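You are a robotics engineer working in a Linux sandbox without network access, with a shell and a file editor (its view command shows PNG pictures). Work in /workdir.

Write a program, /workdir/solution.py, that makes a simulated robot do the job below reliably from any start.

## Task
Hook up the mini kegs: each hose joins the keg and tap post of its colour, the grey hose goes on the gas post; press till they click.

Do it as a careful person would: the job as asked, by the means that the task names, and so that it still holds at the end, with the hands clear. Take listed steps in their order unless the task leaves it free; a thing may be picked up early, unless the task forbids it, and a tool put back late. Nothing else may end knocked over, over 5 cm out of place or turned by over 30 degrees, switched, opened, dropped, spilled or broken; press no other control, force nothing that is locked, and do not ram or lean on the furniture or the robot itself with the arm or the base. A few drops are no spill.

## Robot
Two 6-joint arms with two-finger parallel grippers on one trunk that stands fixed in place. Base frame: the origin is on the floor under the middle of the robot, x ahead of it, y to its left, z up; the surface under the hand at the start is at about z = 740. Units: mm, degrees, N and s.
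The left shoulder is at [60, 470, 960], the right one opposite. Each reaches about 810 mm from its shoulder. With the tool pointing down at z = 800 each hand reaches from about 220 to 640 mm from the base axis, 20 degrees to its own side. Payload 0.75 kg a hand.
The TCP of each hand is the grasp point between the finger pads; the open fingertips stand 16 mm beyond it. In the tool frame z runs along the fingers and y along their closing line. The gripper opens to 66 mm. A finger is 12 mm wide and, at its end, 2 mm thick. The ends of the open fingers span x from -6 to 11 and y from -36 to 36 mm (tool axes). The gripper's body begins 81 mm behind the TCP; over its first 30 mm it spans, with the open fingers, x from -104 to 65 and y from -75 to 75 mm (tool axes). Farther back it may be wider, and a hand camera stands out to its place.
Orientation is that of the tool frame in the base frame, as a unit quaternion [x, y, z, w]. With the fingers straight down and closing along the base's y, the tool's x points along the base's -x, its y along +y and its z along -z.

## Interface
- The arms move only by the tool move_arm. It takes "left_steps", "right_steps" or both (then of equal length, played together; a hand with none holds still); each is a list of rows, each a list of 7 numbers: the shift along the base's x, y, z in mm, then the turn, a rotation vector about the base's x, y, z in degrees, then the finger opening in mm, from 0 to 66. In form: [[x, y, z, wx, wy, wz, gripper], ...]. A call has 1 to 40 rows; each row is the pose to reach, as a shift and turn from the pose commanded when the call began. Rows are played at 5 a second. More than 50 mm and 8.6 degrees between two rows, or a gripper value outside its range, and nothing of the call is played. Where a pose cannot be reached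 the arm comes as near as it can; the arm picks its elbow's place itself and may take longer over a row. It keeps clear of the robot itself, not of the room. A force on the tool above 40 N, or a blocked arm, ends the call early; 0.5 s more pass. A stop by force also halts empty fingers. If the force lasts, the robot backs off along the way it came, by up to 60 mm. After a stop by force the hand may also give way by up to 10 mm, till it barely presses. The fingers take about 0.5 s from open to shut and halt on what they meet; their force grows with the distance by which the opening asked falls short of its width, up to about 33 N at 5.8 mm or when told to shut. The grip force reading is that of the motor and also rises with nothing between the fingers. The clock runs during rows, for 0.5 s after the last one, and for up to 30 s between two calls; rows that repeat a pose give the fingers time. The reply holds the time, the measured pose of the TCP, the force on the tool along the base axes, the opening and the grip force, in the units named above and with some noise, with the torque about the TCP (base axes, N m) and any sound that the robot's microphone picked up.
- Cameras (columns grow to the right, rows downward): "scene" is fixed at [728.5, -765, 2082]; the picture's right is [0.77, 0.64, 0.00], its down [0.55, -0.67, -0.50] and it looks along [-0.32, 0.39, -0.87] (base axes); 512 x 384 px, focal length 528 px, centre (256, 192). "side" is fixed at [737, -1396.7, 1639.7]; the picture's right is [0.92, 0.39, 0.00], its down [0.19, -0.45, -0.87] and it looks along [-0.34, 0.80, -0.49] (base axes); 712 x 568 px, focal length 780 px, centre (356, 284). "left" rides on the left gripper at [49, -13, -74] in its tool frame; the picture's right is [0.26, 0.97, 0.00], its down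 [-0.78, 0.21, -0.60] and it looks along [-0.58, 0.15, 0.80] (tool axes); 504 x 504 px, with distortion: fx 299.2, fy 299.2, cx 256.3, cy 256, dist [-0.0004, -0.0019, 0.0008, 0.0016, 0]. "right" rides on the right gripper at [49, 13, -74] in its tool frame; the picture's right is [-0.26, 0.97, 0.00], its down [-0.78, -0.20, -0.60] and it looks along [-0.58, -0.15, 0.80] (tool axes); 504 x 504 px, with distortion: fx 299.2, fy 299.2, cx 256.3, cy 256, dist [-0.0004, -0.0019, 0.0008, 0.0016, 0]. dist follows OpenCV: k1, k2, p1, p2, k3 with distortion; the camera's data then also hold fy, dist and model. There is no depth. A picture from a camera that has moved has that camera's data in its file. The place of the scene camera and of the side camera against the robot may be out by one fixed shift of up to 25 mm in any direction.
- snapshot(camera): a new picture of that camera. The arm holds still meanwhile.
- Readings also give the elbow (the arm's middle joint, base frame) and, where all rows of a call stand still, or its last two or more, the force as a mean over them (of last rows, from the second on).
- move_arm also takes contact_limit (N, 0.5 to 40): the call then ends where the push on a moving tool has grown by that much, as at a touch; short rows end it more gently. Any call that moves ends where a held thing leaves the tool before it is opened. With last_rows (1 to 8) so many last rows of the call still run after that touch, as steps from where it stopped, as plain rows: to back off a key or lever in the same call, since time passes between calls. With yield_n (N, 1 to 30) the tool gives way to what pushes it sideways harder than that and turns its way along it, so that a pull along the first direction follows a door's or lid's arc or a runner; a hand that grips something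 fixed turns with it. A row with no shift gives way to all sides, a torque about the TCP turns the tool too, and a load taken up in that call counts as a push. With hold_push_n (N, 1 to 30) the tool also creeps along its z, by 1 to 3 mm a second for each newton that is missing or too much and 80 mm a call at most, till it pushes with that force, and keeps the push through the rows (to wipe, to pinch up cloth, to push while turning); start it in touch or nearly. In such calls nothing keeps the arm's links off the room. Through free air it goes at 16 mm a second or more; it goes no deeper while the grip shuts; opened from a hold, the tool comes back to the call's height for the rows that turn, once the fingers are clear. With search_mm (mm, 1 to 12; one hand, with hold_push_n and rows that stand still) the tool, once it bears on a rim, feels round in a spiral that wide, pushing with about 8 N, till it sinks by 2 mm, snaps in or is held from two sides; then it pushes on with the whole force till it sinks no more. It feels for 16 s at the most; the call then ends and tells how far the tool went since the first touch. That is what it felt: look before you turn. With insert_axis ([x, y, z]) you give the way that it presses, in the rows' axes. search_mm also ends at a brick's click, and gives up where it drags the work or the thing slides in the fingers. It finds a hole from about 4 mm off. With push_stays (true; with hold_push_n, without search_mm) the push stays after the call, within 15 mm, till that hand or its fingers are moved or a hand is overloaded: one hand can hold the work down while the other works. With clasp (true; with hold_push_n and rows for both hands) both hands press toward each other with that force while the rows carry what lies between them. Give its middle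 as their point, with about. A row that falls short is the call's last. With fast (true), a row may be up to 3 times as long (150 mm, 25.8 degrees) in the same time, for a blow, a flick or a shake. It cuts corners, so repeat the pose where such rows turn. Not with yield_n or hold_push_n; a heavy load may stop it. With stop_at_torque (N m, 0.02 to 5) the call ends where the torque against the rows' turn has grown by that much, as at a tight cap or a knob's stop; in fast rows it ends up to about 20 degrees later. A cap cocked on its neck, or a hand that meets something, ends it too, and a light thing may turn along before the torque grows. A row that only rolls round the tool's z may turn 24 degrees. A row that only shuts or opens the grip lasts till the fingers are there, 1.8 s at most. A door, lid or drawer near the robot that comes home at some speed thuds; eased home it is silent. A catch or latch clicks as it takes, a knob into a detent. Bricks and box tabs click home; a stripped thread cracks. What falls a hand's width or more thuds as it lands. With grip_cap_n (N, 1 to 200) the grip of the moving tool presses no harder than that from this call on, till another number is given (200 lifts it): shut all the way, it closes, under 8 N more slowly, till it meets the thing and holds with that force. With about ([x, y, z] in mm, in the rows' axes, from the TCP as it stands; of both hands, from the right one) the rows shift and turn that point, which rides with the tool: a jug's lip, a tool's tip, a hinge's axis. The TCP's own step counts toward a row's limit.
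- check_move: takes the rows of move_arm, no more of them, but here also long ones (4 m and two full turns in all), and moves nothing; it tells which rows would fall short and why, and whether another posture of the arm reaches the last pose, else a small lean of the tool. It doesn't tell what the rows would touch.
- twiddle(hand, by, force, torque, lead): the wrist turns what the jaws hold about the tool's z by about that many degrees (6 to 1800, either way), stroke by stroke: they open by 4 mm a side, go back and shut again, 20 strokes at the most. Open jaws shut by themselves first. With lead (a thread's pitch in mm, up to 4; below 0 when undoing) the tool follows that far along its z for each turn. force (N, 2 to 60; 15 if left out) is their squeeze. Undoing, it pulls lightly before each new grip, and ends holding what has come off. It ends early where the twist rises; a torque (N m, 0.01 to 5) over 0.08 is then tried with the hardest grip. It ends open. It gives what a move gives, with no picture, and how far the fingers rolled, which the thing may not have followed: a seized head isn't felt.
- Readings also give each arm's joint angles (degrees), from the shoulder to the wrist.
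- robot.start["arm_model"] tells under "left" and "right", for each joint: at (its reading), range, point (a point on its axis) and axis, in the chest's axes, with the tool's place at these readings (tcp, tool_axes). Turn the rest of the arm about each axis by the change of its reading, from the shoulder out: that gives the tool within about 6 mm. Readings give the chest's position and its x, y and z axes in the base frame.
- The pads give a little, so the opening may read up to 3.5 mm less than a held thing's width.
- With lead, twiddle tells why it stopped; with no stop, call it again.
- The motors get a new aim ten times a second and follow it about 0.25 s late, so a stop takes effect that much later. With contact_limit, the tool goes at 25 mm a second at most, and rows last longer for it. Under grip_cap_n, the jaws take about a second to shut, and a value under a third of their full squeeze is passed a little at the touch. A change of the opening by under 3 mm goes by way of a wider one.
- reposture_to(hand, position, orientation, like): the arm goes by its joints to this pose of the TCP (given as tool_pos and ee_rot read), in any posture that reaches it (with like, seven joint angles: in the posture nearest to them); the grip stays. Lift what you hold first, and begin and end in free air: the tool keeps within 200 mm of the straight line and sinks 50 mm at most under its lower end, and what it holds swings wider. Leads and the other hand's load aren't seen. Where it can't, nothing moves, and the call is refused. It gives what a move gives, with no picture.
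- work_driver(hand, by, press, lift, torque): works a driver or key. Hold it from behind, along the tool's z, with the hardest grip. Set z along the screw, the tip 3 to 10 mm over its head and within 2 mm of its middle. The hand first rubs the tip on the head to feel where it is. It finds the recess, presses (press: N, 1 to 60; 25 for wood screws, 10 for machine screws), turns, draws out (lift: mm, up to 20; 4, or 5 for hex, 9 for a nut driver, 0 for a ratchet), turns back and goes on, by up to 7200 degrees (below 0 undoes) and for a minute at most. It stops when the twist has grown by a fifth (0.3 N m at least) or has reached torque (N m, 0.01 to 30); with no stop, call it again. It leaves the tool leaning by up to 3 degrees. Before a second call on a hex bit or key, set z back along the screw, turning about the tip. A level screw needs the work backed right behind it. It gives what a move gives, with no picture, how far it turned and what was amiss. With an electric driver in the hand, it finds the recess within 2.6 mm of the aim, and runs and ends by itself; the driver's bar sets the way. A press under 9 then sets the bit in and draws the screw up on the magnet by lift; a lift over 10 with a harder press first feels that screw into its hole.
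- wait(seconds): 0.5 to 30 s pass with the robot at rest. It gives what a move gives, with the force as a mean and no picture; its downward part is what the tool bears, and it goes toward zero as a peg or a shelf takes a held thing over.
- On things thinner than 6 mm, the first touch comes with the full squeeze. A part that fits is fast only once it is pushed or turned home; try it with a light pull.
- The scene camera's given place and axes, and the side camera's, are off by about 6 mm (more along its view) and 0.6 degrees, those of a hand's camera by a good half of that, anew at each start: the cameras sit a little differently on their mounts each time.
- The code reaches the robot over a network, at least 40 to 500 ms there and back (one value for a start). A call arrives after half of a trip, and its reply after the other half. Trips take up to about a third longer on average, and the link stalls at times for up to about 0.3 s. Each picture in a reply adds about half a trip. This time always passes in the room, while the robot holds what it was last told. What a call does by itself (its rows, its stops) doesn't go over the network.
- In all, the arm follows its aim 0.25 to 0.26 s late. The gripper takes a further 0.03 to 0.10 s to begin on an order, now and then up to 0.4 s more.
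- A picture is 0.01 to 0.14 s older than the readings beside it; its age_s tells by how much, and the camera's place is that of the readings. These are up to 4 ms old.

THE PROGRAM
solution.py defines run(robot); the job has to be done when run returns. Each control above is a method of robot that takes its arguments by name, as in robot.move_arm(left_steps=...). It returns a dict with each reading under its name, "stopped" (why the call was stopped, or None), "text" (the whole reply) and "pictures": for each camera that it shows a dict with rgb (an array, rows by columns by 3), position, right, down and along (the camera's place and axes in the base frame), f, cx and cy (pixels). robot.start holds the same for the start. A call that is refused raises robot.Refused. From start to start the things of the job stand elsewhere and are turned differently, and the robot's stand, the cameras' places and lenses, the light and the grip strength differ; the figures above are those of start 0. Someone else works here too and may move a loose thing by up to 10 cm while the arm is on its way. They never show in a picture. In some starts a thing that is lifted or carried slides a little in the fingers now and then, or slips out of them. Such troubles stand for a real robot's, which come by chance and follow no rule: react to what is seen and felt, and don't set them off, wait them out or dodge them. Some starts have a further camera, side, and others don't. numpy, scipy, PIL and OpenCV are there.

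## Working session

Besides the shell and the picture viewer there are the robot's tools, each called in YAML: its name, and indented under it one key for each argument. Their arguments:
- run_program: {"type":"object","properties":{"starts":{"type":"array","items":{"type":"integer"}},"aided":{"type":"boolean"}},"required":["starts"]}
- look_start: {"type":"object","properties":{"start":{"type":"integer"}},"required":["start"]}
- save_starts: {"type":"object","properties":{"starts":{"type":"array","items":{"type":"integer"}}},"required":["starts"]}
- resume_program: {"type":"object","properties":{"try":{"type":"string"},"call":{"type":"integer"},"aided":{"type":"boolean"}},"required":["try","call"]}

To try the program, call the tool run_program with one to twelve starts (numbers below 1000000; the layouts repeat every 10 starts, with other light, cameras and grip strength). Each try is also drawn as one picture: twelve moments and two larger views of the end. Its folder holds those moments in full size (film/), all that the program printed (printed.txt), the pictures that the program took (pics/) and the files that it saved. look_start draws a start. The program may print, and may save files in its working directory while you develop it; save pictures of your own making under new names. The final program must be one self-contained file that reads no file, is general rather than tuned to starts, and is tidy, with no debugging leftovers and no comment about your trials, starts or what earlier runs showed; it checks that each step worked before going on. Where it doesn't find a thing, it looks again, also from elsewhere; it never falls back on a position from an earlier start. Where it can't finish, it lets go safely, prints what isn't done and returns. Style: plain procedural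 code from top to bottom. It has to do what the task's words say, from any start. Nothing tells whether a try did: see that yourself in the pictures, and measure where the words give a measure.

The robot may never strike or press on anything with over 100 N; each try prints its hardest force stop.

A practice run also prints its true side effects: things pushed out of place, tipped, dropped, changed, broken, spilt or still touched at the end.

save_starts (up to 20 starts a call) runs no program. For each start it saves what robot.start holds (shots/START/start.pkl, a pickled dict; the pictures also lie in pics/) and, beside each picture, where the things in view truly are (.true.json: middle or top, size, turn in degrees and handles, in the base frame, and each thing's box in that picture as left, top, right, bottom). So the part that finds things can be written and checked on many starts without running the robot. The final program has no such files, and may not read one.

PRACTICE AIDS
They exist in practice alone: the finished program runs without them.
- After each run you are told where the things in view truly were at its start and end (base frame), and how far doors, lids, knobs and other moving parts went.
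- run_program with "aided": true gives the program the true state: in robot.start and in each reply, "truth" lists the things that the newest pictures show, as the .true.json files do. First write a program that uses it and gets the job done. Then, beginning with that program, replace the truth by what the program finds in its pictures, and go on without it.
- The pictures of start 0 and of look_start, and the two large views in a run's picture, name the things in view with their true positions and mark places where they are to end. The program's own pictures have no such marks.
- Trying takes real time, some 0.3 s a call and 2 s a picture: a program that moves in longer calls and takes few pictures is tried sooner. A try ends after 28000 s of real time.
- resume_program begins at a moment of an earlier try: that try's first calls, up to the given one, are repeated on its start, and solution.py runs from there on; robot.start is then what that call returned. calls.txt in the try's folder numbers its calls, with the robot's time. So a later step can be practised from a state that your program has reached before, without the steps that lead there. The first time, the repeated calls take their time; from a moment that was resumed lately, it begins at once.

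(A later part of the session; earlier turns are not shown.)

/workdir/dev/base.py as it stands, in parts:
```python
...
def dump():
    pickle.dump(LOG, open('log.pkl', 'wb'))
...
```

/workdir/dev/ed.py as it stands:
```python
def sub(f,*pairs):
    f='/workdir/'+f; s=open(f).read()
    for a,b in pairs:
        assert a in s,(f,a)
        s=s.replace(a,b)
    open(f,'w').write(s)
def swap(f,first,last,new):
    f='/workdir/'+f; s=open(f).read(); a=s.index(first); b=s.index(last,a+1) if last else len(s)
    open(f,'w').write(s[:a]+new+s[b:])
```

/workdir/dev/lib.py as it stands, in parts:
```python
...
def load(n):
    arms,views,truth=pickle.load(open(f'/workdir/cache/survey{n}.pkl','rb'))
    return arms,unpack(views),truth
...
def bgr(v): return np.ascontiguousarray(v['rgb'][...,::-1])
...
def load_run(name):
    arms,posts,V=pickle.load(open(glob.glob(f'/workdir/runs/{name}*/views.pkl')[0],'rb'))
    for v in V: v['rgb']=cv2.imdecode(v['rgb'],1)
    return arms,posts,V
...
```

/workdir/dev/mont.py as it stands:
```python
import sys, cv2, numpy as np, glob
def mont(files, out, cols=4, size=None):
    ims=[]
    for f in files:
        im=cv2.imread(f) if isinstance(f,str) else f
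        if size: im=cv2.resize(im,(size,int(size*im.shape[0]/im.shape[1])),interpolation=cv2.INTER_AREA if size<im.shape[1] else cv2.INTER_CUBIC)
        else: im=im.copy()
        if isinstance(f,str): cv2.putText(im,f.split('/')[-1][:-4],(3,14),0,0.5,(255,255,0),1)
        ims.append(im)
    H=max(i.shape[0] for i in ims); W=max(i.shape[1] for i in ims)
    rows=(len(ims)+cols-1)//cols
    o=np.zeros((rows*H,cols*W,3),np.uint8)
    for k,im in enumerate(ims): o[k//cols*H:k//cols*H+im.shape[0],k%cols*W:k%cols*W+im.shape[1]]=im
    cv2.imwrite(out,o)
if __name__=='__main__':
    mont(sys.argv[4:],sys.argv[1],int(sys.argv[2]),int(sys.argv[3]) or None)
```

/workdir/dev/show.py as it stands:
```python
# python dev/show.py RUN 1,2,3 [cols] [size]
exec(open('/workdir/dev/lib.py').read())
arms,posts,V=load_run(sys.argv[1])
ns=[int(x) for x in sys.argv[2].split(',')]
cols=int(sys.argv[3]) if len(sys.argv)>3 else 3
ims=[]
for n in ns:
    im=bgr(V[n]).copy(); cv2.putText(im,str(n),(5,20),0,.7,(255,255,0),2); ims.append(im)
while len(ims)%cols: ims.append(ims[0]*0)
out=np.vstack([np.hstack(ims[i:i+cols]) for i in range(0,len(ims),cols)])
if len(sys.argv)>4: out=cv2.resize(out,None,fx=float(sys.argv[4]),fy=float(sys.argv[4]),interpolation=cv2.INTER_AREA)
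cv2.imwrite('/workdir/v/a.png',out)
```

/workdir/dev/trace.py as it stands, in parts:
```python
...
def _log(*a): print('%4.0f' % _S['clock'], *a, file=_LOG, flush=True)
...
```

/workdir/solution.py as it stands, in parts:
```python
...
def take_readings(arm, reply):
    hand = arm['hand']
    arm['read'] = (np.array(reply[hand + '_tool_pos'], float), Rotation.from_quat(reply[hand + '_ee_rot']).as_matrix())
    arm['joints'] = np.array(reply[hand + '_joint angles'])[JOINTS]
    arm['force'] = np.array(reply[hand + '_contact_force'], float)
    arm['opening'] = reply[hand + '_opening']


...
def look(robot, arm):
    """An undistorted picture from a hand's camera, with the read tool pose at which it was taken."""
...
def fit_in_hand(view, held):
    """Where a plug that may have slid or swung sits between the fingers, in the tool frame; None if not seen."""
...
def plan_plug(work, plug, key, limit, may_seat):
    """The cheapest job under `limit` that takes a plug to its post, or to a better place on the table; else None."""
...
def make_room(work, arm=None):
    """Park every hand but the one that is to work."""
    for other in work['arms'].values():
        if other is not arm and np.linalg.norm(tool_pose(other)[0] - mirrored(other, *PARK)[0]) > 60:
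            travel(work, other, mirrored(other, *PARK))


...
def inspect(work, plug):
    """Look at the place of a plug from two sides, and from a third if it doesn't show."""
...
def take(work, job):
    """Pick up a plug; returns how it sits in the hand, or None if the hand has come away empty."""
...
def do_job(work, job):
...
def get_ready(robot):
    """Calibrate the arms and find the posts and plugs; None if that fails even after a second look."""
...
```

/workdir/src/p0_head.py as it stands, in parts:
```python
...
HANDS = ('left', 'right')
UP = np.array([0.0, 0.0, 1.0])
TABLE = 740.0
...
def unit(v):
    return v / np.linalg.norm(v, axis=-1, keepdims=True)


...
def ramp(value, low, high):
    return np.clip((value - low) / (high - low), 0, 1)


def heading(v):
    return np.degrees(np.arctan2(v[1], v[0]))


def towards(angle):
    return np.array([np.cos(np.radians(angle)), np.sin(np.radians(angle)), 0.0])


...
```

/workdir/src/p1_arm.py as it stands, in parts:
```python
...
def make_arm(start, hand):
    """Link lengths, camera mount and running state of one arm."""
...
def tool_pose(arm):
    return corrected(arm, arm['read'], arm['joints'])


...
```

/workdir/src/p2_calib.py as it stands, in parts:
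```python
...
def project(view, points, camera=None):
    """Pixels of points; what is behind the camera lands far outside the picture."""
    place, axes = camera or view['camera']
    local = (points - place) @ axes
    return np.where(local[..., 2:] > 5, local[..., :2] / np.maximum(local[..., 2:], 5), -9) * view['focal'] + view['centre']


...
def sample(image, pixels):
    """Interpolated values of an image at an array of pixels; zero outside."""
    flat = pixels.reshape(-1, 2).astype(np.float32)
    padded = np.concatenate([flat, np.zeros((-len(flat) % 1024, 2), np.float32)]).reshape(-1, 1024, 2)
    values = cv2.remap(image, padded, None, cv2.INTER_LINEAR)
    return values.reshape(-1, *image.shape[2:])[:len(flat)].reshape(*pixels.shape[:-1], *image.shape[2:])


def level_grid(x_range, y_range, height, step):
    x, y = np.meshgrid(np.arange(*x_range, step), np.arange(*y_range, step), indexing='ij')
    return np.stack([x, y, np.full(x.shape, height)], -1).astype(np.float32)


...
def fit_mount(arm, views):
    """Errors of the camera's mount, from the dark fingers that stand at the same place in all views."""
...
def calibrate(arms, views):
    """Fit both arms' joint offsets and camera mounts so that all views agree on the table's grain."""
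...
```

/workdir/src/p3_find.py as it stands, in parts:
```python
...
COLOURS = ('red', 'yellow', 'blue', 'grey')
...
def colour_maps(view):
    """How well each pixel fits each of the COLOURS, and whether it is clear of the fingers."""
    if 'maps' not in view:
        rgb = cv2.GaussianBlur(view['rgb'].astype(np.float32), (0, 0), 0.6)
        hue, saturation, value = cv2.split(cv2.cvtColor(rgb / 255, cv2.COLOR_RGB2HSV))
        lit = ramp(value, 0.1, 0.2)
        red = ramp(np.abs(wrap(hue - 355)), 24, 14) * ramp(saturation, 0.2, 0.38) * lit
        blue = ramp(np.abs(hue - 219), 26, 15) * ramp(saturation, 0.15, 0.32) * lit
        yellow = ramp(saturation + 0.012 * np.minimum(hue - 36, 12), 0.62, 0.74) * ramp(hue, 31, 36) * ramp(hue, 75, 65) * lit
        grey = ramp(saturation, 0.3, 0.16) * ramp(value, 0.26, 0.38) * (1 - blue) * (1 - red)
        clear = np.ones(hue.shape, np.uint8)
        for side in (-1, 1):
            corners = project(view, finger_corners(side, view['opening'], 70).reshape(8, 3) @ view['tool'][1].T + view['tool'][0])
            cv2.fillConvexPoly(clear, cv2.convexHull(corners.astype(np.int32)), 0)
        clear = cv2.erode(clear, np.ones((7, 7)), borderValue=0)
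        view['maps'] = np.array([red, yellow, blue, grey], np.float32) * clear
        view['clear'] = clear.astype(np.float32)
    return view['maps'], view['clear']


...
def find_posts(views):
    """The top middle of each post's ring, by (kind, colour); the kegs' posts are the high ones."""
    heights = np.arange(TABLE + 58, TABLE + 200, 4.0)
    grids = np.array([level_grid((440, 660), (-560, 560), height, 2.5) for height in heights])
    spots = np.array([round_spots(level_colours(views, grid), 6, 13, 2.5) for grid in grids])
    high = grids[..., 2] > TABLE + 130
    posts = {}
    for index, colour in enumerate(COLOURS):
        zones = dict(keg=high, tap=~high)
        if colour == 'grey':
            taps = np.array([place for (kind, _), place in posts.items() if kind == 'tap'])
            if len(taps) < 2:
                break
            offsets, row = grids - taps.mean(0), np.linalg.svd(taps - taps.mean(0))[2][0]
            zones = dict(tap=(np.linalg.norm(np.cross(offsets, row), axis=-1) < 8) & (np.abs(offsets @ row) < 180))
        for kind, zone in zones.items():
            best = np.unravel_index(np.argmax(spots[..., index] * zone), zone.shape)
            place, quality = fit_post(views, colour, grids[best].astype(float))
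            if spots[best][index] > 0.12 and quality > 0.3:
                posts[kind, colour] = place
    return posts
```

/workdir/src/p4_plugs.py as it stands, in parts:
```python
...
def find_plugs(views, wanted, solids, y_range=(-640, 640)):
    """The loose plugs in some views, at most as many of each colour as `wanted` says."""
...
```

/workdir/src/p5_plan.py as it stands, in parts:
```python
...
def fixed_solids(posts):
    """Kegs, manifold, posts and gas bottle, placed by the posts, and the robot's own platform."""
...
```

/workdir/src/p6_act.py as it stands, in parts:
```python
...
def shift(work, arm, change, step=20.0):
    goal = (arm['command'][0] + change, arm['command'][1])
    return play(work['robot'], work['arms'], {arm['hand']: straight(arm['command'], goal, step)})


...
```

View /workdir/v/a.png

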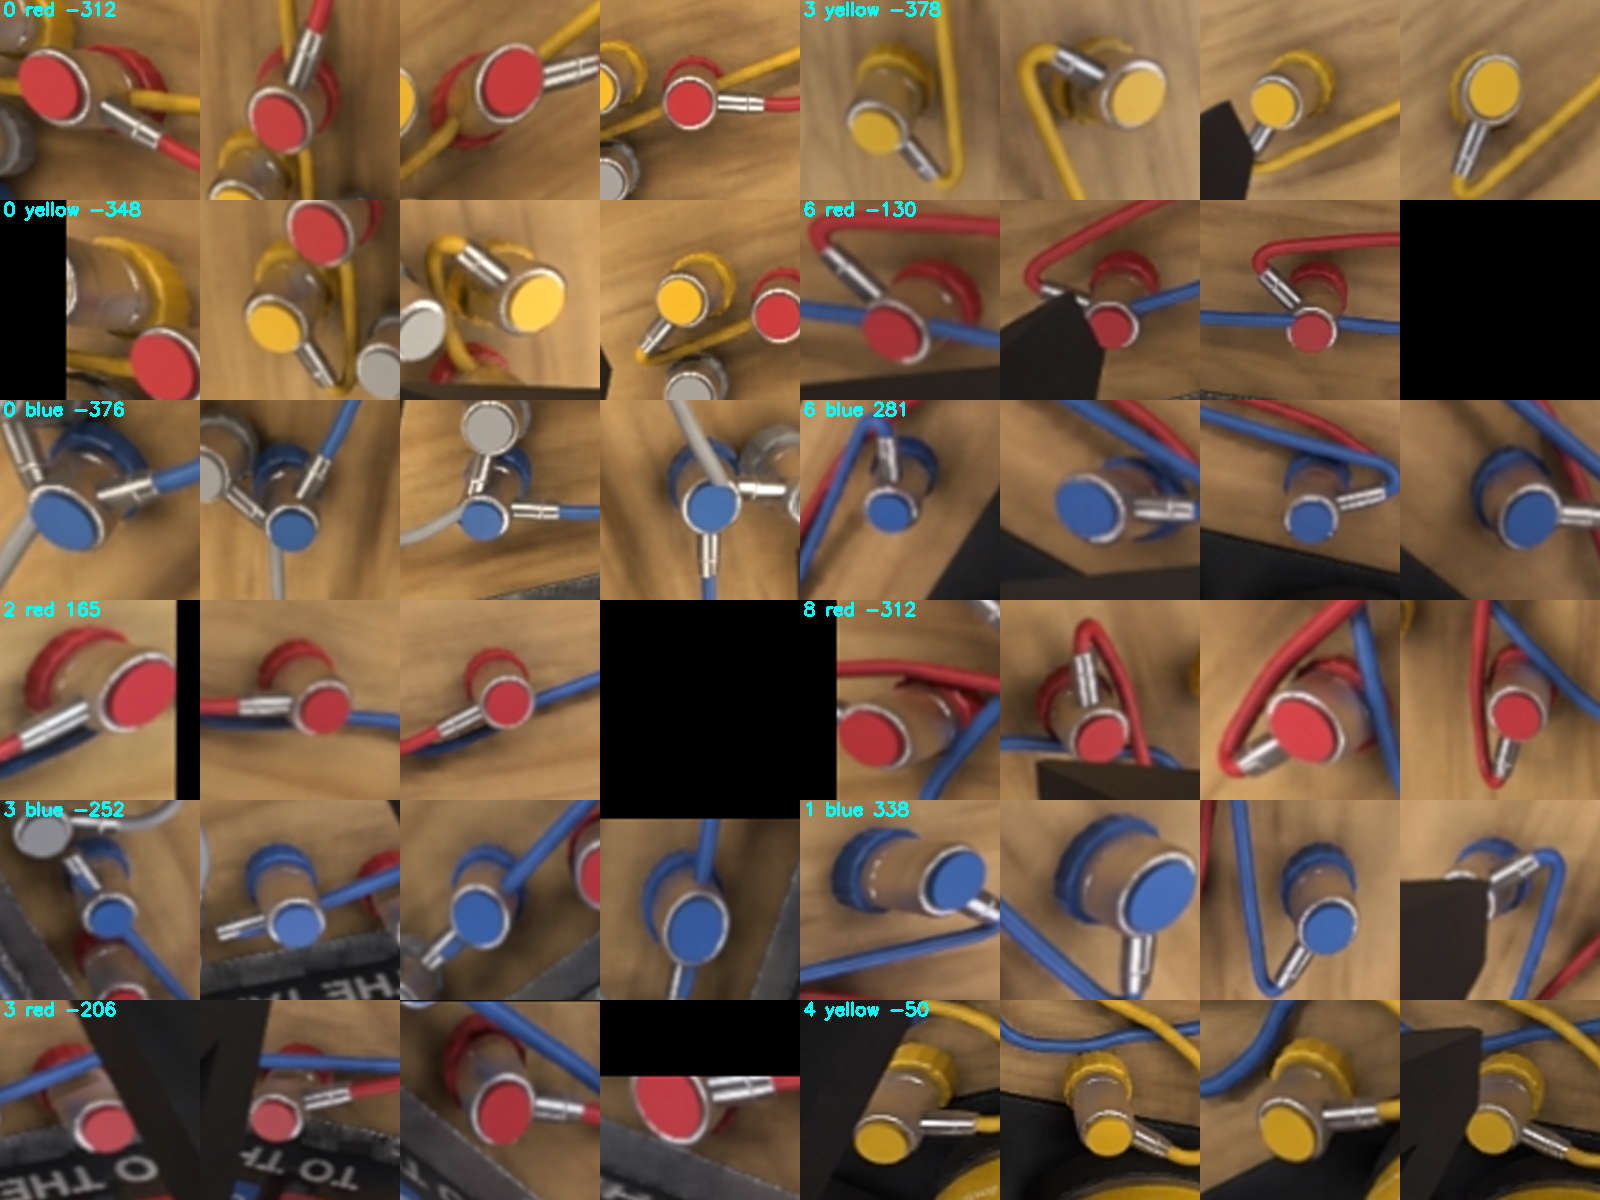

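```bash
cd /workdir && python dev/show.py 016_start100 48,50,51,54,77,78; grep -n "" runs/016_start100/calls.txt | awk '$0 ~ / 4[5-9][0-9]\./' | cut -c1-150 | head -40
```

```text
337:337 450.6 s move_arm
338:338 451.4 s move_arm
339:339 452.6 s move_arm
340:340 452.8 s snapshot
341:341 454.1 s move_arm
342:342 455.0 s move_arm
343:343 456.8 s move_arm
344:344 457.9 s move_arm
345:345 458.9 s move_arm
346:346 460.0 s move_arm
347:347 460.9 s move_arm
348:348 461.8 s move_arm
349:349 463.5 s move_arm
350:350 464.6 s move_arm
351:351 465.7 s move_arm
352:352 466.6 s move_arm
353:353 472.4 s move_arm
354:354 474.7 s move_arm
355:355 474.9 s snapshot
356:356 478.8 s move_arm
357:357 479.0 s snapshot
358:358 482.6 s move_arm
359:359 482.7 s snapshot
360:360 486.5 s move_arm
361:361 490.2 s move_arm
362:362 490.3 s snapshot
363:363 490.7 s snapshot
364:364 494.2 s move_arm
365:365 494.4 s snapshot
366:366 494.6 s snapshot
367:367 498.0 s move_arm
368:368 498.2 s snapshot
369:369 498.4 s snapshot
```

View /workdir/v/a.png

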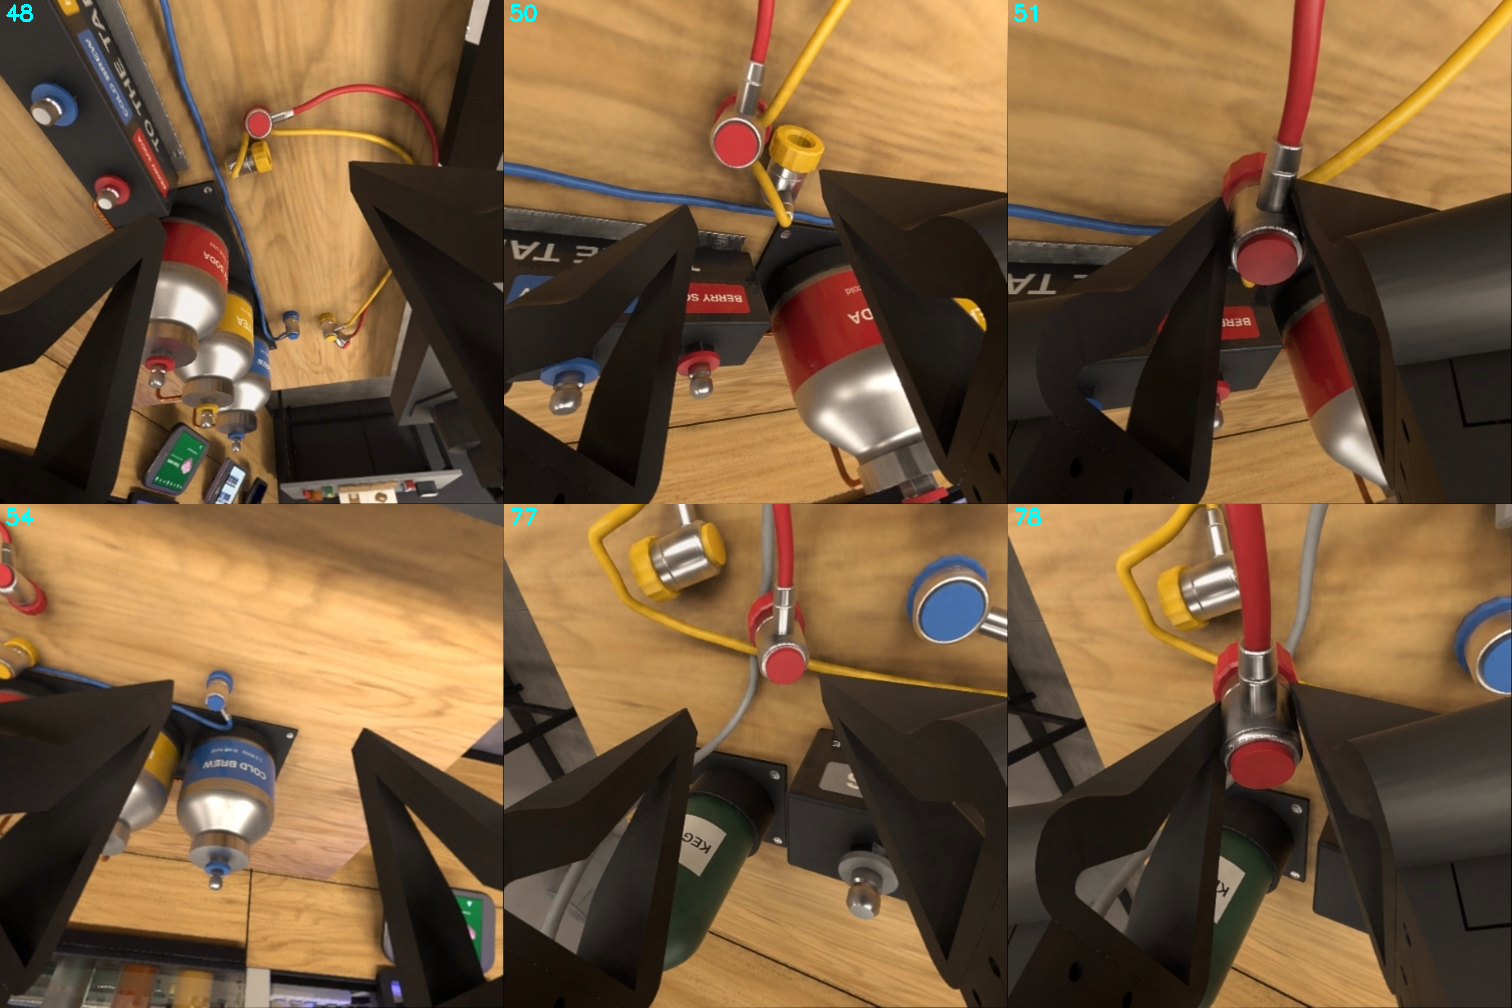

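```bash
cd /workdir && cat runs/016_start104/dbg.txt; ls runs/016_start104/pics | head -5; cat dev/x_survey.py; cat dev/t14.py | head -40; ls cache shots
```

```text
 102 END real 174s pics 40 seated 0
000_left.json
000_left.png
000_right.json
000_right.png
000_scene.json
import pickle, os, time
def pack(views):
    return [{k: (cv2.imencode('.png', v)[1] if k == 'rgb' else v) for k, v in w.items() if k in ('hand','rgb','focal','centre','joints','read','opening','tool','camera')} for w in views]
def run(robot):
    arms = {hand: make_arm(robot.start, hand) for hand in HANDS}
    views = survey(robot, arms)
    t = time.time(); ok = calibrate(arms, views)
    print(ok, round(time.time() - t, 1), [arms[h]['error'].round(1).tolist() for h in HANDS])
    n = os.getcwd().split('start')[-1]
    pickle.dump((arms, pack(views), robot.start.get('truth')), open(f'/workdir/cache/survey{n}.pkl', 'wb'))
exec(open('/workdir/dev/lib.py').read())
arms,views,truth=load(0); arm=arms['left']; v0=[v for v in views if v['hand']=='left'][0]; arm['error']=np.zeros(12)
clear=cv2.erode(colour_maps(v0)[1],np.ones((41,41)),borderValue=0)
G=level_grid((240,490),(-560,570),768,20).reshape(-1,3).astype(float)
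imp=np.where(np.abs(G[:,1])<420,1,.4)*np.where((G[:,0]>270)&(G[:,0]<470),1,.5)
def cam(s):
    p,R=mirrored(arm,*s); return p+R@arm['mount'][0],R@arm['mount'][1]
def vis(s):
    c=cam(s); out=[]
    for m in (1,-1):
        P=G*[1,m,1]; ok=sample(clear,project(v0,P,c))>.9; d=c[0]-P; n=np.linalg.norm(d,axis=1)
        out.append((ok*ramp(n,480,330)*ramp(d[:,2]/n,.55,.8),d/n[:,None]*[1,m,1]))
    return out
def score(S):
    V=[x for s in S for x in vis(s)]; w=np.array([v[0] for v in V]); d=np.array([v[1] for v in V])
    ang=np.degrees(np.arccos(np.clip(np.einsum('anj,bnj->abn',d,d),-1,1)))
    pair=(np.minimum(w[:,None],w[None])*ramp(ang,5,25)).max((0,1))
    return (imp*(pair+.3*w.max(0)+.25*np.minimum(w.sum(0),3))).sum()/imp.sum(),(imp*(pair>.4)).sum()/imp.sum(),(imp*(w.max(0)>.3)).sum()/imp.sum()
def ok(s):
    q=joints_for(arm,mirrored(arm,*s))
    return q is not None and q[2]>45 and q[4]<112 and 270<=s[0]<=400 and s[1]>=40 and 985<=s[2]<=1060 and abs(s[3])<=100 and -25<=s[4]<=20
rng=np.random.default_rng(1)
for N in (3,4):
  best=None
  for rep in range(3):
    S=np.array([[350,y,1000,0,0] for y in np.linspace(90,420,N)],float); sc=score(S)
    for it in range(2500):
        T=S.copy(); k=rng.integers(N); T[k]+=rng.normal(size=5)*[20,30,15,30,8]*rng.choice([.3,1,3])
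        T=np.round(T/5)*5
        if ok(T[k]):
            t=score(T)
            if t[0]>sc[0]: S,sc=T,t
    print(N,np.round(sc,2).tolist(),S.astype(int).tolist())
print(score(np.array(SURVEY)))
cache:
barbs.pkl
found.pkl
survey0.pkl
survey1.pkl
survey2.pkl
survey3.pkl
survey4.pkl
survey5.pkl
survey6.pkl
survey7.pkl
survey8.pkl
survey9.pkl

shots:
0
1
10
11
12
13
14
15
16
17
18
19
2
20
21
22
23
24
25
26
27
28
29
3
30
31
32
33
34
35
36
37
38
39
4
5
6
7
8
9
```

save_starts:
  starts: [104]

```text
shots/104: start.pkl, pics/000_scene.true.json, pics/000_right.true.json, pics/000_left.true.json, pics/000_side.true.json
```

```bash
cd /workdir && cat > dev/t19.py <<'E'
exec(open('/workdir/dev/lib.py').read())
name=sys.argv[1]; st=name.split('start')[1]
start=pickle.load(open(f'shots/{st}/start.pkl','rb'))
arms={h:make_arm(start,h) for h in HANDS}
_,_,V=load_run(name); V=V[:20]
print(calibrate(arms,V),[arms[h]['error'] for h in HANDS])
print([fit_mount(arms[h],[v for v in V if v['hand']==h]) for h in HANDS])
_fp=fit_post
def fit_post(*a):
    r=_fp(*a); print(a[1],a[2],r); return r
print(find_posts(V).keys())
mont([bgr(v) for v in V[12:20]],'v/a.png',4,380)
pickle.dump((arms,[{k:(cv2.imencode('.png',x)[1] if k=='rgb' else x) for k,x in v.items() if k not in('maps','clear')} for v in V],None),open(f'cache/survey{st}.pkl','wb'))
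E
python dev/t19.py 016_start104
```

```text
True [array([ 1.1,  0.2, -0.2, -3.1, -1. , -1.6,  0.3, -0.1,  0.2, -2.2, -3.8, -2.2]), array([ 0.2, -0.3,  0.5, -0.4, -1.4, -0.5, -0. , -0.2,  0.1, -0.3,  0.6,  0.2])]
[array([ 0. ,  0. ,  0. ,  0. ,  0. ,  0. ,  0.2, -0.2,  0.2, -2.3, -3.8, -2.2]), array([ 0. ,  0. ,  0. ,  0. ,  0. ,  0. , -0.1, -0.1,  0.1, -0.2,  0.6,  0.1])]
red [ 537.5 -140.   914. ] (array([ 537.2, -140.1,  918.3]), np.float64(0.9826589595375722))
red [ 537.5 -270.   818. ] (array([ 537.4, -269.8,  822.6]), np.float64(0.9583333333333334))
yellow [440.  -87.5 930. ] (array([441.5, -88.7, 931.5]), np.float64(0.06557377049180328))
yellow [ 537.5 -410.   818. ] (array([ 537.5, -409.8,  822.1]), np.float64(0.75))
blue [537.5 120.  914. ] (array([537.7, 120.6, 918.7]), np.float64(0.9507389162561576))
blue [ 537.5 -340.   818. ] (array([ 537.4, -339.8,  822.7]), np.float64(0.9602272727272727))
grey [ 537.5 -480.   822. ] (array([ 537.7, -479.9,  822.4]), np.float64(1.0))
dict_keys([('keg', 'red'), ('tap', 'red'), ('tap', 'yellow'), ('keg', 'blue'), ('tap', 'blue'), ('tap', 'grey')])
```

View /workdir/v/a.png

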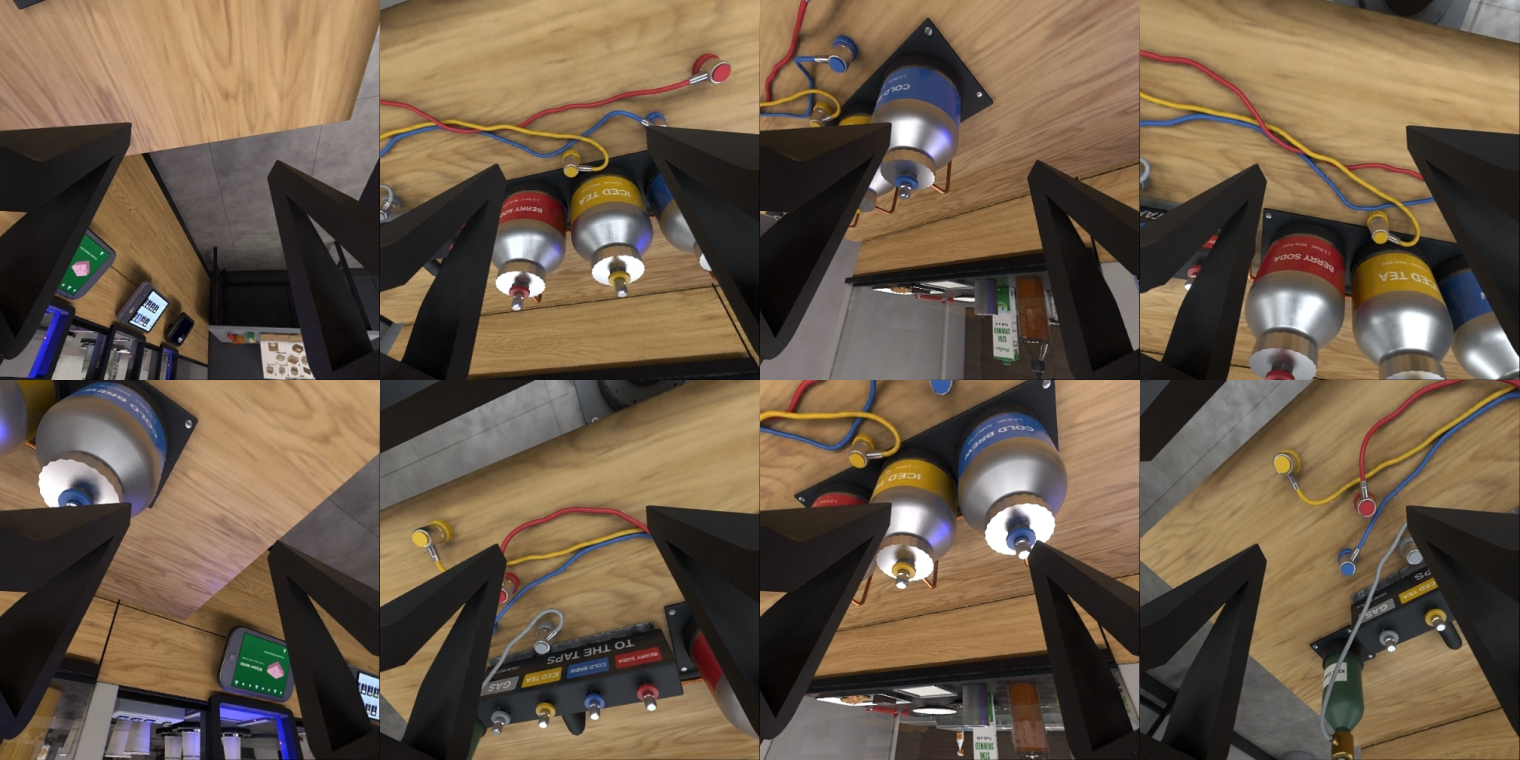

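```bash
cd /workdir && cat > dev/t20.py <<'E'
exec(open('/workdir/dev/lib.py').read())
def uv(c):
    l=np.log(np.asarray(c,float)+2); return np.stack([l[...,0]-l[...,1],l[...,1]-l[...,2],l[...,1]],-1)
sets=[(n,load(n)[1]) for n in list(range(10))+[104]]+[(r,load_run(r)[2][:20]) for r in ['016_start100','016_start101','016_start102','016_start103','014']]
np.set_printoptions(precision=2)
for n,V in sets:
    posts=find_posts(V)
    for h in HANDS:
        W=[v for v in V if v['hand']==h]; T=[]; C={c:[] for c in COLOURS}
        for v in W:
            G=level_grid((240,440),(-500,500),TABLE,10).reshape(-1,3); d=unit(v['camera'][0]-G)
            px=project(v,G); ok=(sample(colour_maps(v)[1],px)>.99)&(d[:,2]>.8)
            T+=list(uv(sample(v['rgb'],px)[ok]))
            for k,p in posts.items():
                if np.linalg.norm(v['camera'][0]-p)<330:
                    P=np.array([p+10*towards(heading(v['camera'][0]-p)+a) for a in (-60,-30,0,30,60)]); px=project(v,P); ok=sample(colour_maps(v)[1],px)>.99
                    C[k[1]]+=list(uv(sample(v['rgb'],px)[ok]))
        t=np.median(T,0)
        print(n,h[0],t,'T99',np.percentile(np.array(T)-t,[2,90],axis=0)[:,1],*[c[0]+str((np.median(C[c],0)-t)) for c in COLOURS if C[c]], 'y10 %.2f'%(np.percentile(np.array(C['yellow'])[:,1],10)-t[1]))
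E
python dev/t20.py
```

```text
0 l [0.26 0.37 4.92] T99 [-0.51  0.08] r[ 0.54 -0.39 -0.56] y[0.01 0.52 0.01] b[-0.65 -0.86 -0.44] y10 0.24
0 r [0.28 0.49 4.88] T99 [-0.74  0.05] r[ 0.78 -0.47 -0.85] y[0.01 0.85 0.15] b[-0.67 -0.91 -0.4 ] g[-0.23 -0.42 -0.03] y10 0.40
1 l [0.25 0.37 4.91] T99 [-0.77  0.05] r[ 0.45 -0.39 -0.56] y[0.   0.41 0.09] b[-0.44 -0.75 -0.31] y10 0.11
1 r [0.24 0.44 4.92] T99 [-0.46  0.04] r[ 0.48 -0.44 -0.6 ] y[0.01 0.57 0.1 ] b[-0.53 -0.85 -0.37] g[-0.23 -0.43 -0.08] y10 0.35
2 l [0.25 0.37 4.94] T99 [-0.62  0.06] r[ 0.75 -0.44 -0.95] y[0.02 0.67 0.04] b[-0.59 -0.84 -0.49] y10 0.34
2 r [0.2  0.38 5.03] T99 [-0.42  0.04] r[ 0.66 -0.46 -0.89] y[0.02 0.72 0.09] b[-0.6  -0.87 -0.47] g[-0.23 -0.42 -0.05] y10 0.49
3 l [0.22 0.36 4.84] T99 [-0.69  0.05] r[ 0.58 -0.41 -0.74] y[ 0.01  0.64 -0.01] b[-0.56 -0.84 -0.47] y10 0.27
3 r [0.23 0.38 4.88] T99 [-0.4   0.04] r[ 0.71 -0.46 -0.86] y[0.01 0.79 0.05] b[-0.63 -0.9  -0.44] g[-0.23 -0.42 -0.11] y10 0.51
4 l [0.22 0.37 4.94] T99 [-0.47  0.05] y[ 0.03  0.68 -0.04] b[-0.61 -0.86 -0.57] y10 0.40
4 r [0.25 0.41 4.9 ] T99 [-0.77  0.05] r[ 0.78 -0.48 -0.93] y[0.01 0.68 0.11] b[-0.65 -0.89 -0.46] g[-0.23 -0.42 -0.09] y10 0.33
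5 l [0.26 0.39 4.87] T99 [-0.45  0.04] r[ 0.79 -0.46 -0.98] y[ 0.03  0.83 -0.06] b[-0.65 -0.88 -0.58] y10 0.52
5 r [0.25 0.4  4.94] T99 [-0.39  0.05] r[ 0.87 -0.49 -1.04] y[0.01 0.84 0.06] b[-0.7  -0.92 -0.5 ] g[-0.23 -0.42 -0.17] y10 0.66
6 l [0.27 0.39 4.88] T99 [-0.81  0.05] r[ 0.6  -0.42 -0.83] y[0.01 0.56 0.04] b[-0.53 -0.81 -0.46] y10 0.24
6 r [0.27 0.42 4.78] T99 [-0.48  0.04] r[ 0.67 -0.46 -0.88] y[0.01 0.68 0.08] b[-0.64 -0.89 -0.44] g[-0.24 -0.43 -0.08] y10 0.47
7 l [0.27 0.4  5.26] T99 [-0.37  0.06] r[ 0.67 -0.43 -0.82] y[-0.    0.53  0.  ] b[-0.49 -0.79 -0.4 ] y10 0.22
7 r [0.25 0.4  4.94] T99 [-0.42  0.04] r[ 0.69 -0.46 -0.83] y[0.02 0.77 0.08] b[-0.63 -0.9  -0.46] g[-0.22 -0.43 -0.15] y10 0.49
8 l [0.27 0.45 4.88] T99 [-0.37  0.05] r[ 0.7  -0.43 -0.91] y[ 0.02  0.72 -0.06] b[-0.57 -0.87 -0.54] y10 0.47
8 r [0.26 0.42 4.94] T99 [-0.58  0.05] r[ 0.8  -0.49 -0.9 ] y[0.01 0.73 0.18] b[-0.66 -0.9  -0.4 ] g[-0.23 -0.42 -0.02] y10 0.54
9 l [0.24 0.4  4.88] T99 [-0.51  0.04] r[ 0.5  -0.43 -0.68] y[-0.01  0.36  0.11] b[-0.53 -0.8  -0.39] y10 0.00
9 r [0.27 0.42 4.85] T99 [-0.39  0.04] r[ 0.7  -0.48 -0.88] y[0.01 0.67 0.04] b[-0.61 -0.88 -0.5 ] g[-0.24 -0.42 -0.13] y10 0.43Traceback (most recent call last):
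  File "/workdir/dev/t20.py", line 19, in <module>
    print(n,h[0],t,'T99',np.percentile(np.array(T)-t,[2,90],axis=0)[:,1],*[c[0]+str((np.median(C[c],0)-t)) for c in COLOURS if C[c]], 'y10 %.2f'%(np.percentile(np.array(C['yellow'])[:,1],10)-t[1]))
                                                                                                                                                                ~~~~~~~~~~~~~~~~~~~~~^^^^^
IndexError: too many indices for array: array is 1-dimensional, but 2 were indexed
```

```bash
cd /workdir && cat > dev/t21.py <<'E'
exec(open('/workdir/dev/lib.py').read())
ims=[]
for n,k in [(104,13),(104,18),(9,14),(7,4),('016_start101',55),('016_start100',48)]:
    V=load(n)[1] if isinstance(n,int) else load_run(n)[2]
    v=V[k]; old=colour_maps(v)[0][1]
    l=np.log(cv2.GaussianBlur(v['rgb'].astype(np.float32),(0,0),.6)+4); u,w=l[...,0]-l[...,1],l[...,1]-l[...,2]
    new=ramp(w-1.6*u,0.12,0.3)*ramp(w,0.45,0.65)*ramp(u,0,0.1)*ramp(l[...,0],3.4,3.9)*v['clear']
    g=lambda m:cv2.cvtColor((m*255).astype(np.uint8),8)
    ims+=[bgr(v),g(old),g(new)]
mont(ims,'v/a.png',6,300)
E
python dev/t21.py
```

```text
(no output)
```

View /workdir/v/a.png

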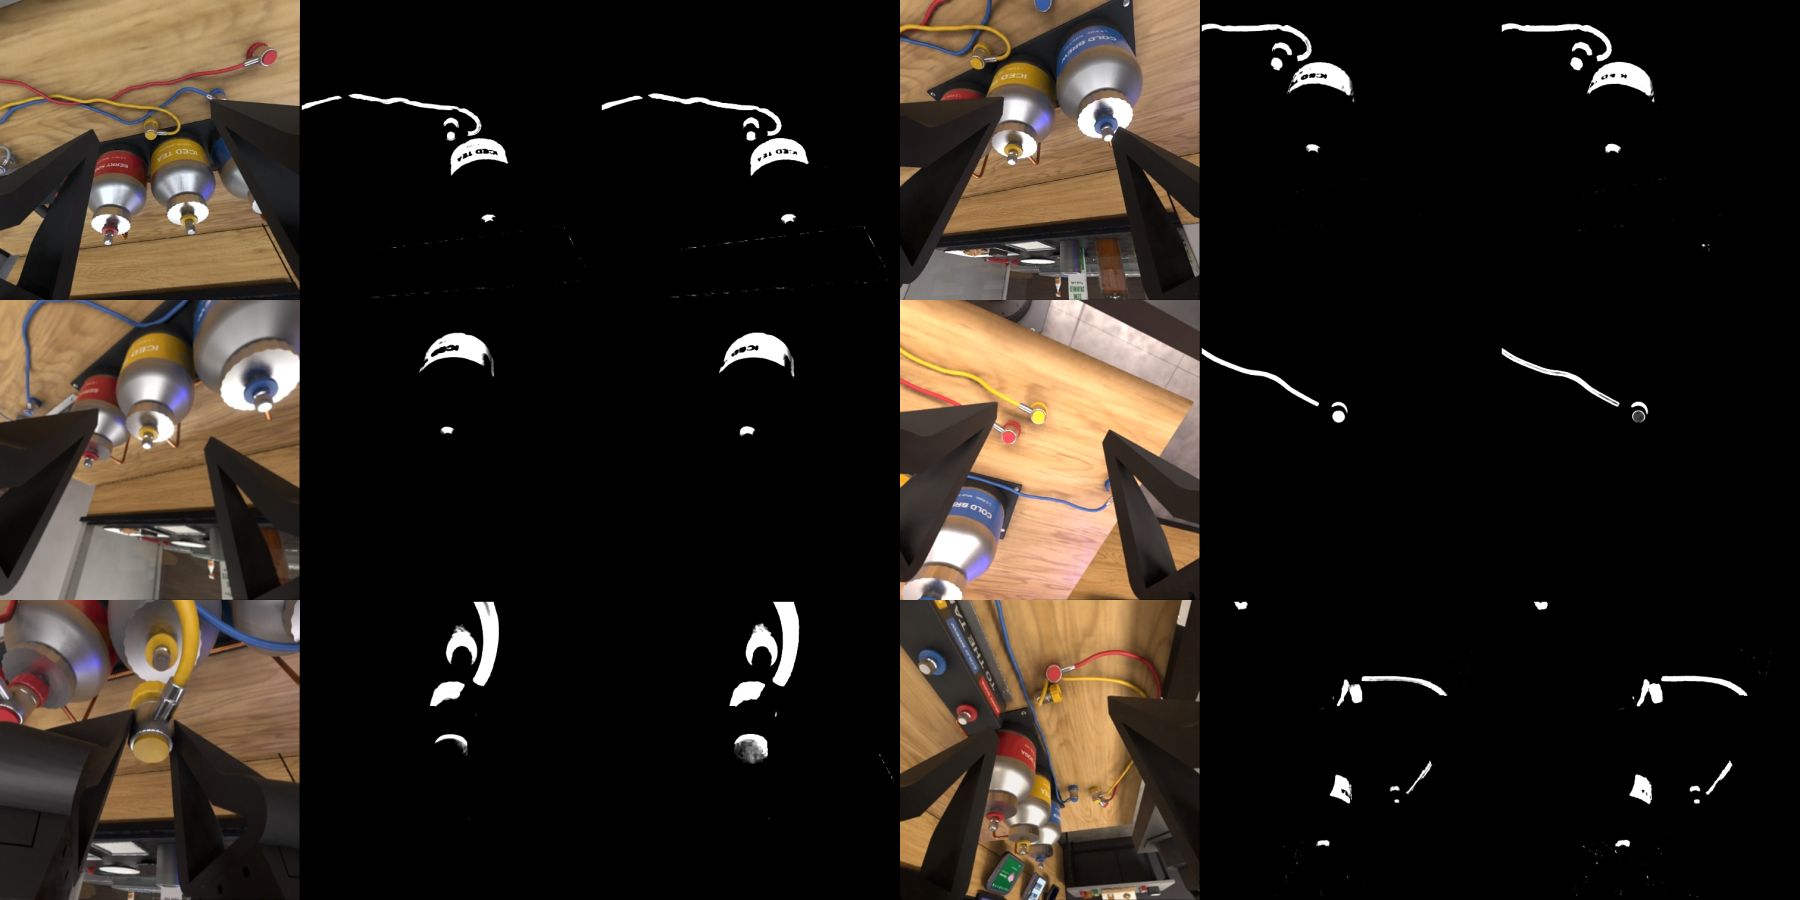

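```bash
cd /workdir && cat > /tmp/e.py <<'E'
import sys; sys.path.insert(0,'/workdir/dev')
from ed import *
swap('src/p3_find.py',"        yellow = ramp(sat","        grey = ramp","""        warm, golden = cv2.split(-np.diff(np.log(rgb + 4), axis=2))
        wood = (np.abs(warm - 0.25) < 0.12) & (np.abs(golden - 0.42) < 0.18)
        tint = golden - 1.6 * warm
        tint -= np.median(np.append(tint[wood], 0))
        yellow = ramp(tint, 0.1, 0.26) * ramp(golden, 0.42, 0.6) * ramp(warm, -0.15, -0.05) * lit
""")
swap('src/p3_find.py',"    high = grids[..., 2]",None,"""    posts = {}
    for kind, colours in (('keg', ('red', 'blue', 'yellow')), ('tap', ('red', 'blue', 'yellow', 'grey'))):
        zone = (grids[..., 2] > TABLE + 130) == (kind == 'keg')
        for colour in colours:
            if colour == 'yellow' and (kind, 'red') in posts and (kind, 'blue') in posts:
                offsets, row = grids - posts[kind, 'red'], unit(posts[kind, 'blue'] - posts[kind, 'red'])
                zone &= (np.linalg.norm(np.cross(offsets, row), axis=-1) < 10) & (np.abs(offsets @ row) < 300)
            left = spots[..., COLOURS.index(colour)] * zone
            for _ in range(4):
                spot, likeness = grids[np.unravel_index(np.argmax(left), left.shape)].astype(float), left.max()
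                place, quality = fit_post(views, colour, spot)
                if likeness > 0.1 and quality > 0.35:
                    posts[kind, colour] = place
                    break
                left[np.linalg.norm(grids - spot, axis=-1) < 20] = 0
    return posts

""")
E
python /tmp/e.py && cat > dev/t22.py <<'E'
exec(open('/workdir/dev/lib.py').read())
sets=[(n,lambda n=n:load(n)[1]) for n in list(range(10))+[104]]+[(r,lambda r=r:load_run(r)[2][:20]) for r in ['016_start100','016_start101','016_start102','016_start103','014']]
_fp=fit_post
def fit_post(*a):
    r=_fp(*a); Q.append('%s%.2f'%(a[1][0],r[1])); return r
for n,f in sets:
    V=f(); Q=[]; posts=find_posts(V); 
    pl=find_plugs(V,dict(red=2,yellow=2,blue=2,grey=1),fixed_solids(posts))
    print(n,len(posts),*Q,'|',*['%s%.2f'%(p['colour'][0],p['merit']) for p in pl])
E
python dev/t22.py
```

```text
0 7 r0.79 b0.87 y0.75 r0.96 b0.96 y0.98 g0.98 | r0.49 r0.46 y0.56 y0.51 b0.55 b0.42 g0.28
1 7 r0.95 b0.90 y0.74 r0.97 b0.89 y0.87 g0.95 | r0.57 r0.53 y0.61 y0.61 b0.59 b0.51 g0.41
2 7 r0.96 b0.95 y0.81 r0.93 b0.95 y0.90 g0.97 | r0.59 r0.28 y0.66 y0.58 b0.49 b0.46 g0.42
3 7 r0.97 b0.93 y0.74 r0.95 b0.96 y0.89 g0.94 | r0.60 r0.46 y0.58 y0.53 b0.58 b0.48 g0.27
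4 7 r0.99 b0.98 y0.96 r0.97 b0.93 y0.98 g0.99 | r0.60 r0.59 y0.67 y0.65 b0.54 b0.50 g0.31
5 7 r0.98 b0.94 y0.96 r0.92 b0.96 y0.98 g0.99 | r0.64 r0.57 y0.64 y0.58 b0.57 b0.55 g0.46
6 7 r0.93 b0.97 y0.74 r0.93 b0.95 y0.94 g0.99 | r0.64 r0.62 y0.62 y0.61 b0.54 b0.48 g0.33
7 7 r0.84 b0.95 y0.89 r0.95 b0.96 y0.96 g0.97 | r0.62 r0.54 y0.57 y0.57 b0.60 b0.51 g0.40
8 7 r0.96 b0.95 y0.92 r0.98 b0.98 y0.99 g0.99 | r0.48 r0.40 y0.63 y0.59 b0.58 b0.55 g0.38
9 7 r0.90 b0.95 y0.63 r0.95 b0.93 y0.90 g0.98 | r0.59 r0.56 y0.58 y0.57 b0.58 b0.52 g0.22
104 7 r0.98 b0.95 y0.71 r0.96 b0.96 y0.94 g1.00 | r0.58 r0.57 y0.65 y0.64 b0.52 b0.49 g0.28
016_start100 7 r0.92 b0.82 y0.90 r0.98 b0.98 y0.97 g1.00 | r0.52 r0.43 y0.51 y0.48 b0.49 b0.39 g0.26
016_start101 7 r0.92 b0.85 y0.73 r0.98 b0.89 y0.94 g0.98 | r0.49 r0.46 y0.58 y0.57 b0.53 b0.38 g0.25
016_start102 7 r0.93 b0.92 y0.76 r0.93 b0.95 y0.93 g0.98 | r0.59 r0.27 y0.60 y0.57 b0.53 b0.46 g0.43
016_start103 7 r0.96 b0.90 y0.83 r0.93 b0.95 y0.97 g0.98 | r0.59 r0.46 y0.56 y0.55 b0.55 b0.50 g0.32
014 7 r0.96 b0.97 y0.81 r0.87 b0.92 y0.94 g0.99 | r0.63 r0.57 y0.60 y0.47 b0.54 b0.52 g0.37
```

```bash
cd /workdir && cat > dev/xh.py <<'E'

# ---- experiment helpers
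def _strip(p): return {k: v for k, v in p.items() if k != 'views'}
def save_state(name, work, **extra):
    w = dict(work, robot=None, plugs=[_strip(p) for p in work['plugs']], seated={k: _strip(p) for k, p in work['seated'].items()})
    _pickle.dump((w, extra), open(f'/workdir/cache/{name}.pkl', 'wb'))
def load_state(name, robot):
    w, extra = _pickle.load(open(f'/workdir/cache/{name}.pkl', 'rb')); w['robot'] = robot; _S['work'] = w
    for a in w['arms'].values(): take_readings(a, robot.start)
    return w, extra
def plug_of(work, colour, sign): return max([p for p in work['plugs'] if p['colour'] == colour], key=lambda p: sign * p['place'][1])
def _run(robot): experiment(robot)
E
cat > dev/x2.py <<'E'
def experiment(robot):
    work = get_ready(robot)
    job = plan_plug(work, plug_of(work, 'yellow', 1), ('keg', 'yellow'), 60, True)
    do_job(work, job)
    inspect(work, plug_of(work, 'red', -1))
    job = plan_plug(work, plug_of(work, 'red', -1), ('tap', 'red'), 60, True)
    make_room(work, job['arm'])
    held = take(work, job); arm = job['arm']
    held = fit_in_hand(look(robot, arm), held) or held
    save_state('thread', work, held=held)
E
cat > xbuild.sh <<'E'
#!/bin/bash
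cd /workdir; cat src/p*.py dev/trace.py dev/xh.py dev/$1.py > solution.py; python -m py_compile solution.py
E
chmod +x xbuild.sh; ./xbuild.sh x2
```

```text
(no output)
```

run_program:
  starts: [100]

```text
start 100: the program ran to its end; ended at 145 s after 92 calls; force stops 0; side effects: keg hose red b is still touched; picture: runs/018_start100/film.png
truly, at the start (base frame, mm): yellow hose middle [305.0, -104.0, 753.0]; yellow hose plug middle [301.0, 207.0, 763.0], turned -25.0 degrees; yellow hose plug middle [304.0, -352.0, 763.0], turned 31.0 degrees; red hose middle [299.0, 1.0, 757.0]; red hose plug middle [313.0, 250.0, 762.0], turned -124.0 degrees; red hose plug middle [320.0, -308.0, 763.0], turned 160.0 degrees; blue hose middle [407.0, -65.0, 752.0]; blue hose plug middle [379.0, 185.0, 762.0], turned 120.0 degrees; blue hose plug middle [377.0, -372.0, 764.0], turned 159.0 degrees; grey gas hose middle [432.0, -476.0, 806.0]; grey hose plug middle [347.0, -365.0, 766.0], turned 57.0 degrees
truly, at the end (base frame, mm): yellow hose middle [356.0, -73.0, 845.0]; yellow hose plug middle [481.0, 93.0, 941.0], turned -132.0 degrees; yellow hose plug middle [312.0, -308.0, 792.0], turned 68.0 degrees; red hose middle [296.0, 27.0, 774.0]; red hose plug middle [315.0, 252.0, 762.0], turned -146.0 degrees; red hose plug middle [326.0, -264.0, 818.0], turned 145.0 degrees; blue hose middle [412.0, -63.0, 754.0]; blue hose plug middle [379.0, 185.0, 762.0], turned 122.0 degrees; blue hose plug middle [384.0, -368.0, 766.0], turned 160.0 degrees; grey gas hose middle [447.0, -466.0, 806.0]; grey hose plug middle [345.0, -368.0, 766.0], turned 69.0 degrees
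```

```bash
cd /workdir && cut -c1-220 runs/018_start100/dbg.txt; tail -3 runs/018_start100/calls.txt; cat > dev/x3.py <<'E'
def experiment(robot):
    work, extra = load_state('thread', robot); arm = work['arms']['right']; held = extra['held']
    _log(tool_pose(arm), held)
    shift(work, arm, 50 * UP)
    look(robot, arm)
    post = work['posts']['keg', 'yellow']
    way = unit((tool_pose(arm)[0] - post) * [1, 1, 0] + [100, 0, 0])
    shift(work, arm, 80 * way)
    for k in range(14):
        r = shift(work, arm, 15 * way, 5.0)
        _log(k, tool_pose(arm)[0], arm['command'][0] - arm['read'][0], arm['force'], arm['opening'], '%.0f' % np.linalg.norm(tool_pose(arm)[0] - post))
        if k % 2: look(robot, arm)
        if r['stopped'] or arm['force'] @ way < -20: break
    look(robot, arm)
E
./xbuild.sh x3
```

```text
  41  stock 2.3s [17, 18, 19] red[320 246 761] t0 b145 m0.52; red[ 314 -316  761] t3 b69 m0.45; yel[305 209 764] t3 b-116 m0.53; yel[ 296 -351  762] t2 b-59 m0.49; blu[377 180 762] t0 b28 m0.52; blu[ 370 -380  763] t8 b6
  41 ready 24s {'kr': [486, -45, 919], 'kb': [488, 217, 918], 'ky': [486, 87, 919], 'tr': [482, -175, 824], 'tb': [481, -245, 823], 'ty': [480, -315, 823], 'tg': [479, -385, 822]}
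  70   refit #20 [ 0.8 -0.3  0.3] q0.80
  76   grip 22.7
  77   hand #21 open22.8 pad[ 0.4  0.  24.8] lean14 roll-0.1 q0.93
  83   hand #22 open22.9 pad[ 0.4  0.2 24.6] lean14 roll-0.0 q0.92
  83   post [-0.3  0.4  0.6] q1.00
 100   PRESS False [-0.1 -0.  13.2]1 [-0.5  0.1 10.7]8 [-0.7  0.2  5.9]7 [-1.   0.5  5.8]9 [-1.3  0.6  4.3]18 [-1.5  0.8  3.8]22 [-1.8  1.2  1.8]20 [-1.6  1.1  1.6]18 [-2.2  1.5  1.6]17 [-2.1  1.5  1.3]26 [-2.2  1.4  1.3
 103   hand #23 open23.0 pad[-0.4  0.1 25.2] lean12 roll0.1 q0.86
 103   post [-0.3  0.6  0.6] q1.00
 121   PRESS True [-0.3  0.6 13. ]2 [-1.   0.4  9.9]7 [-1.   0.4  8.3]6 [-1.5  0.6  5. ]7 [-1.4  0.7  3.8]12 [-1.4  0.7  3.1]23 [-1.4  0.7  3. ]22 [-1.1  0.3 -0.4]19 [-1.2  0.2 -0.2]-12 [-1.1  0.2 -0.3]-14 [-1.1  0.2 -0.
 133  stock 1.1s [24, 25] red[ 325 -268  762] t1 b56 m0.55; yel[ 303 -306  766] t17 b-21 m0.59; blu[ 377 -376  766] t21 b71 m0.39; gre[ 336 -369  766] t15 b-25 m0.34 | old 2
 137   refit #26 [-0.8  0.8  0.5] q0.89
 144   grip 22.9
 145   hand #27 open22.9 pad[-0.5 -0.1 21.6] lean0 roll0.8 q0.84
 145 END real 194s pics 28 seated 1
90 143.5 s move_arm
91 145.0 s move_arm
92 145.1 s snapshot
```

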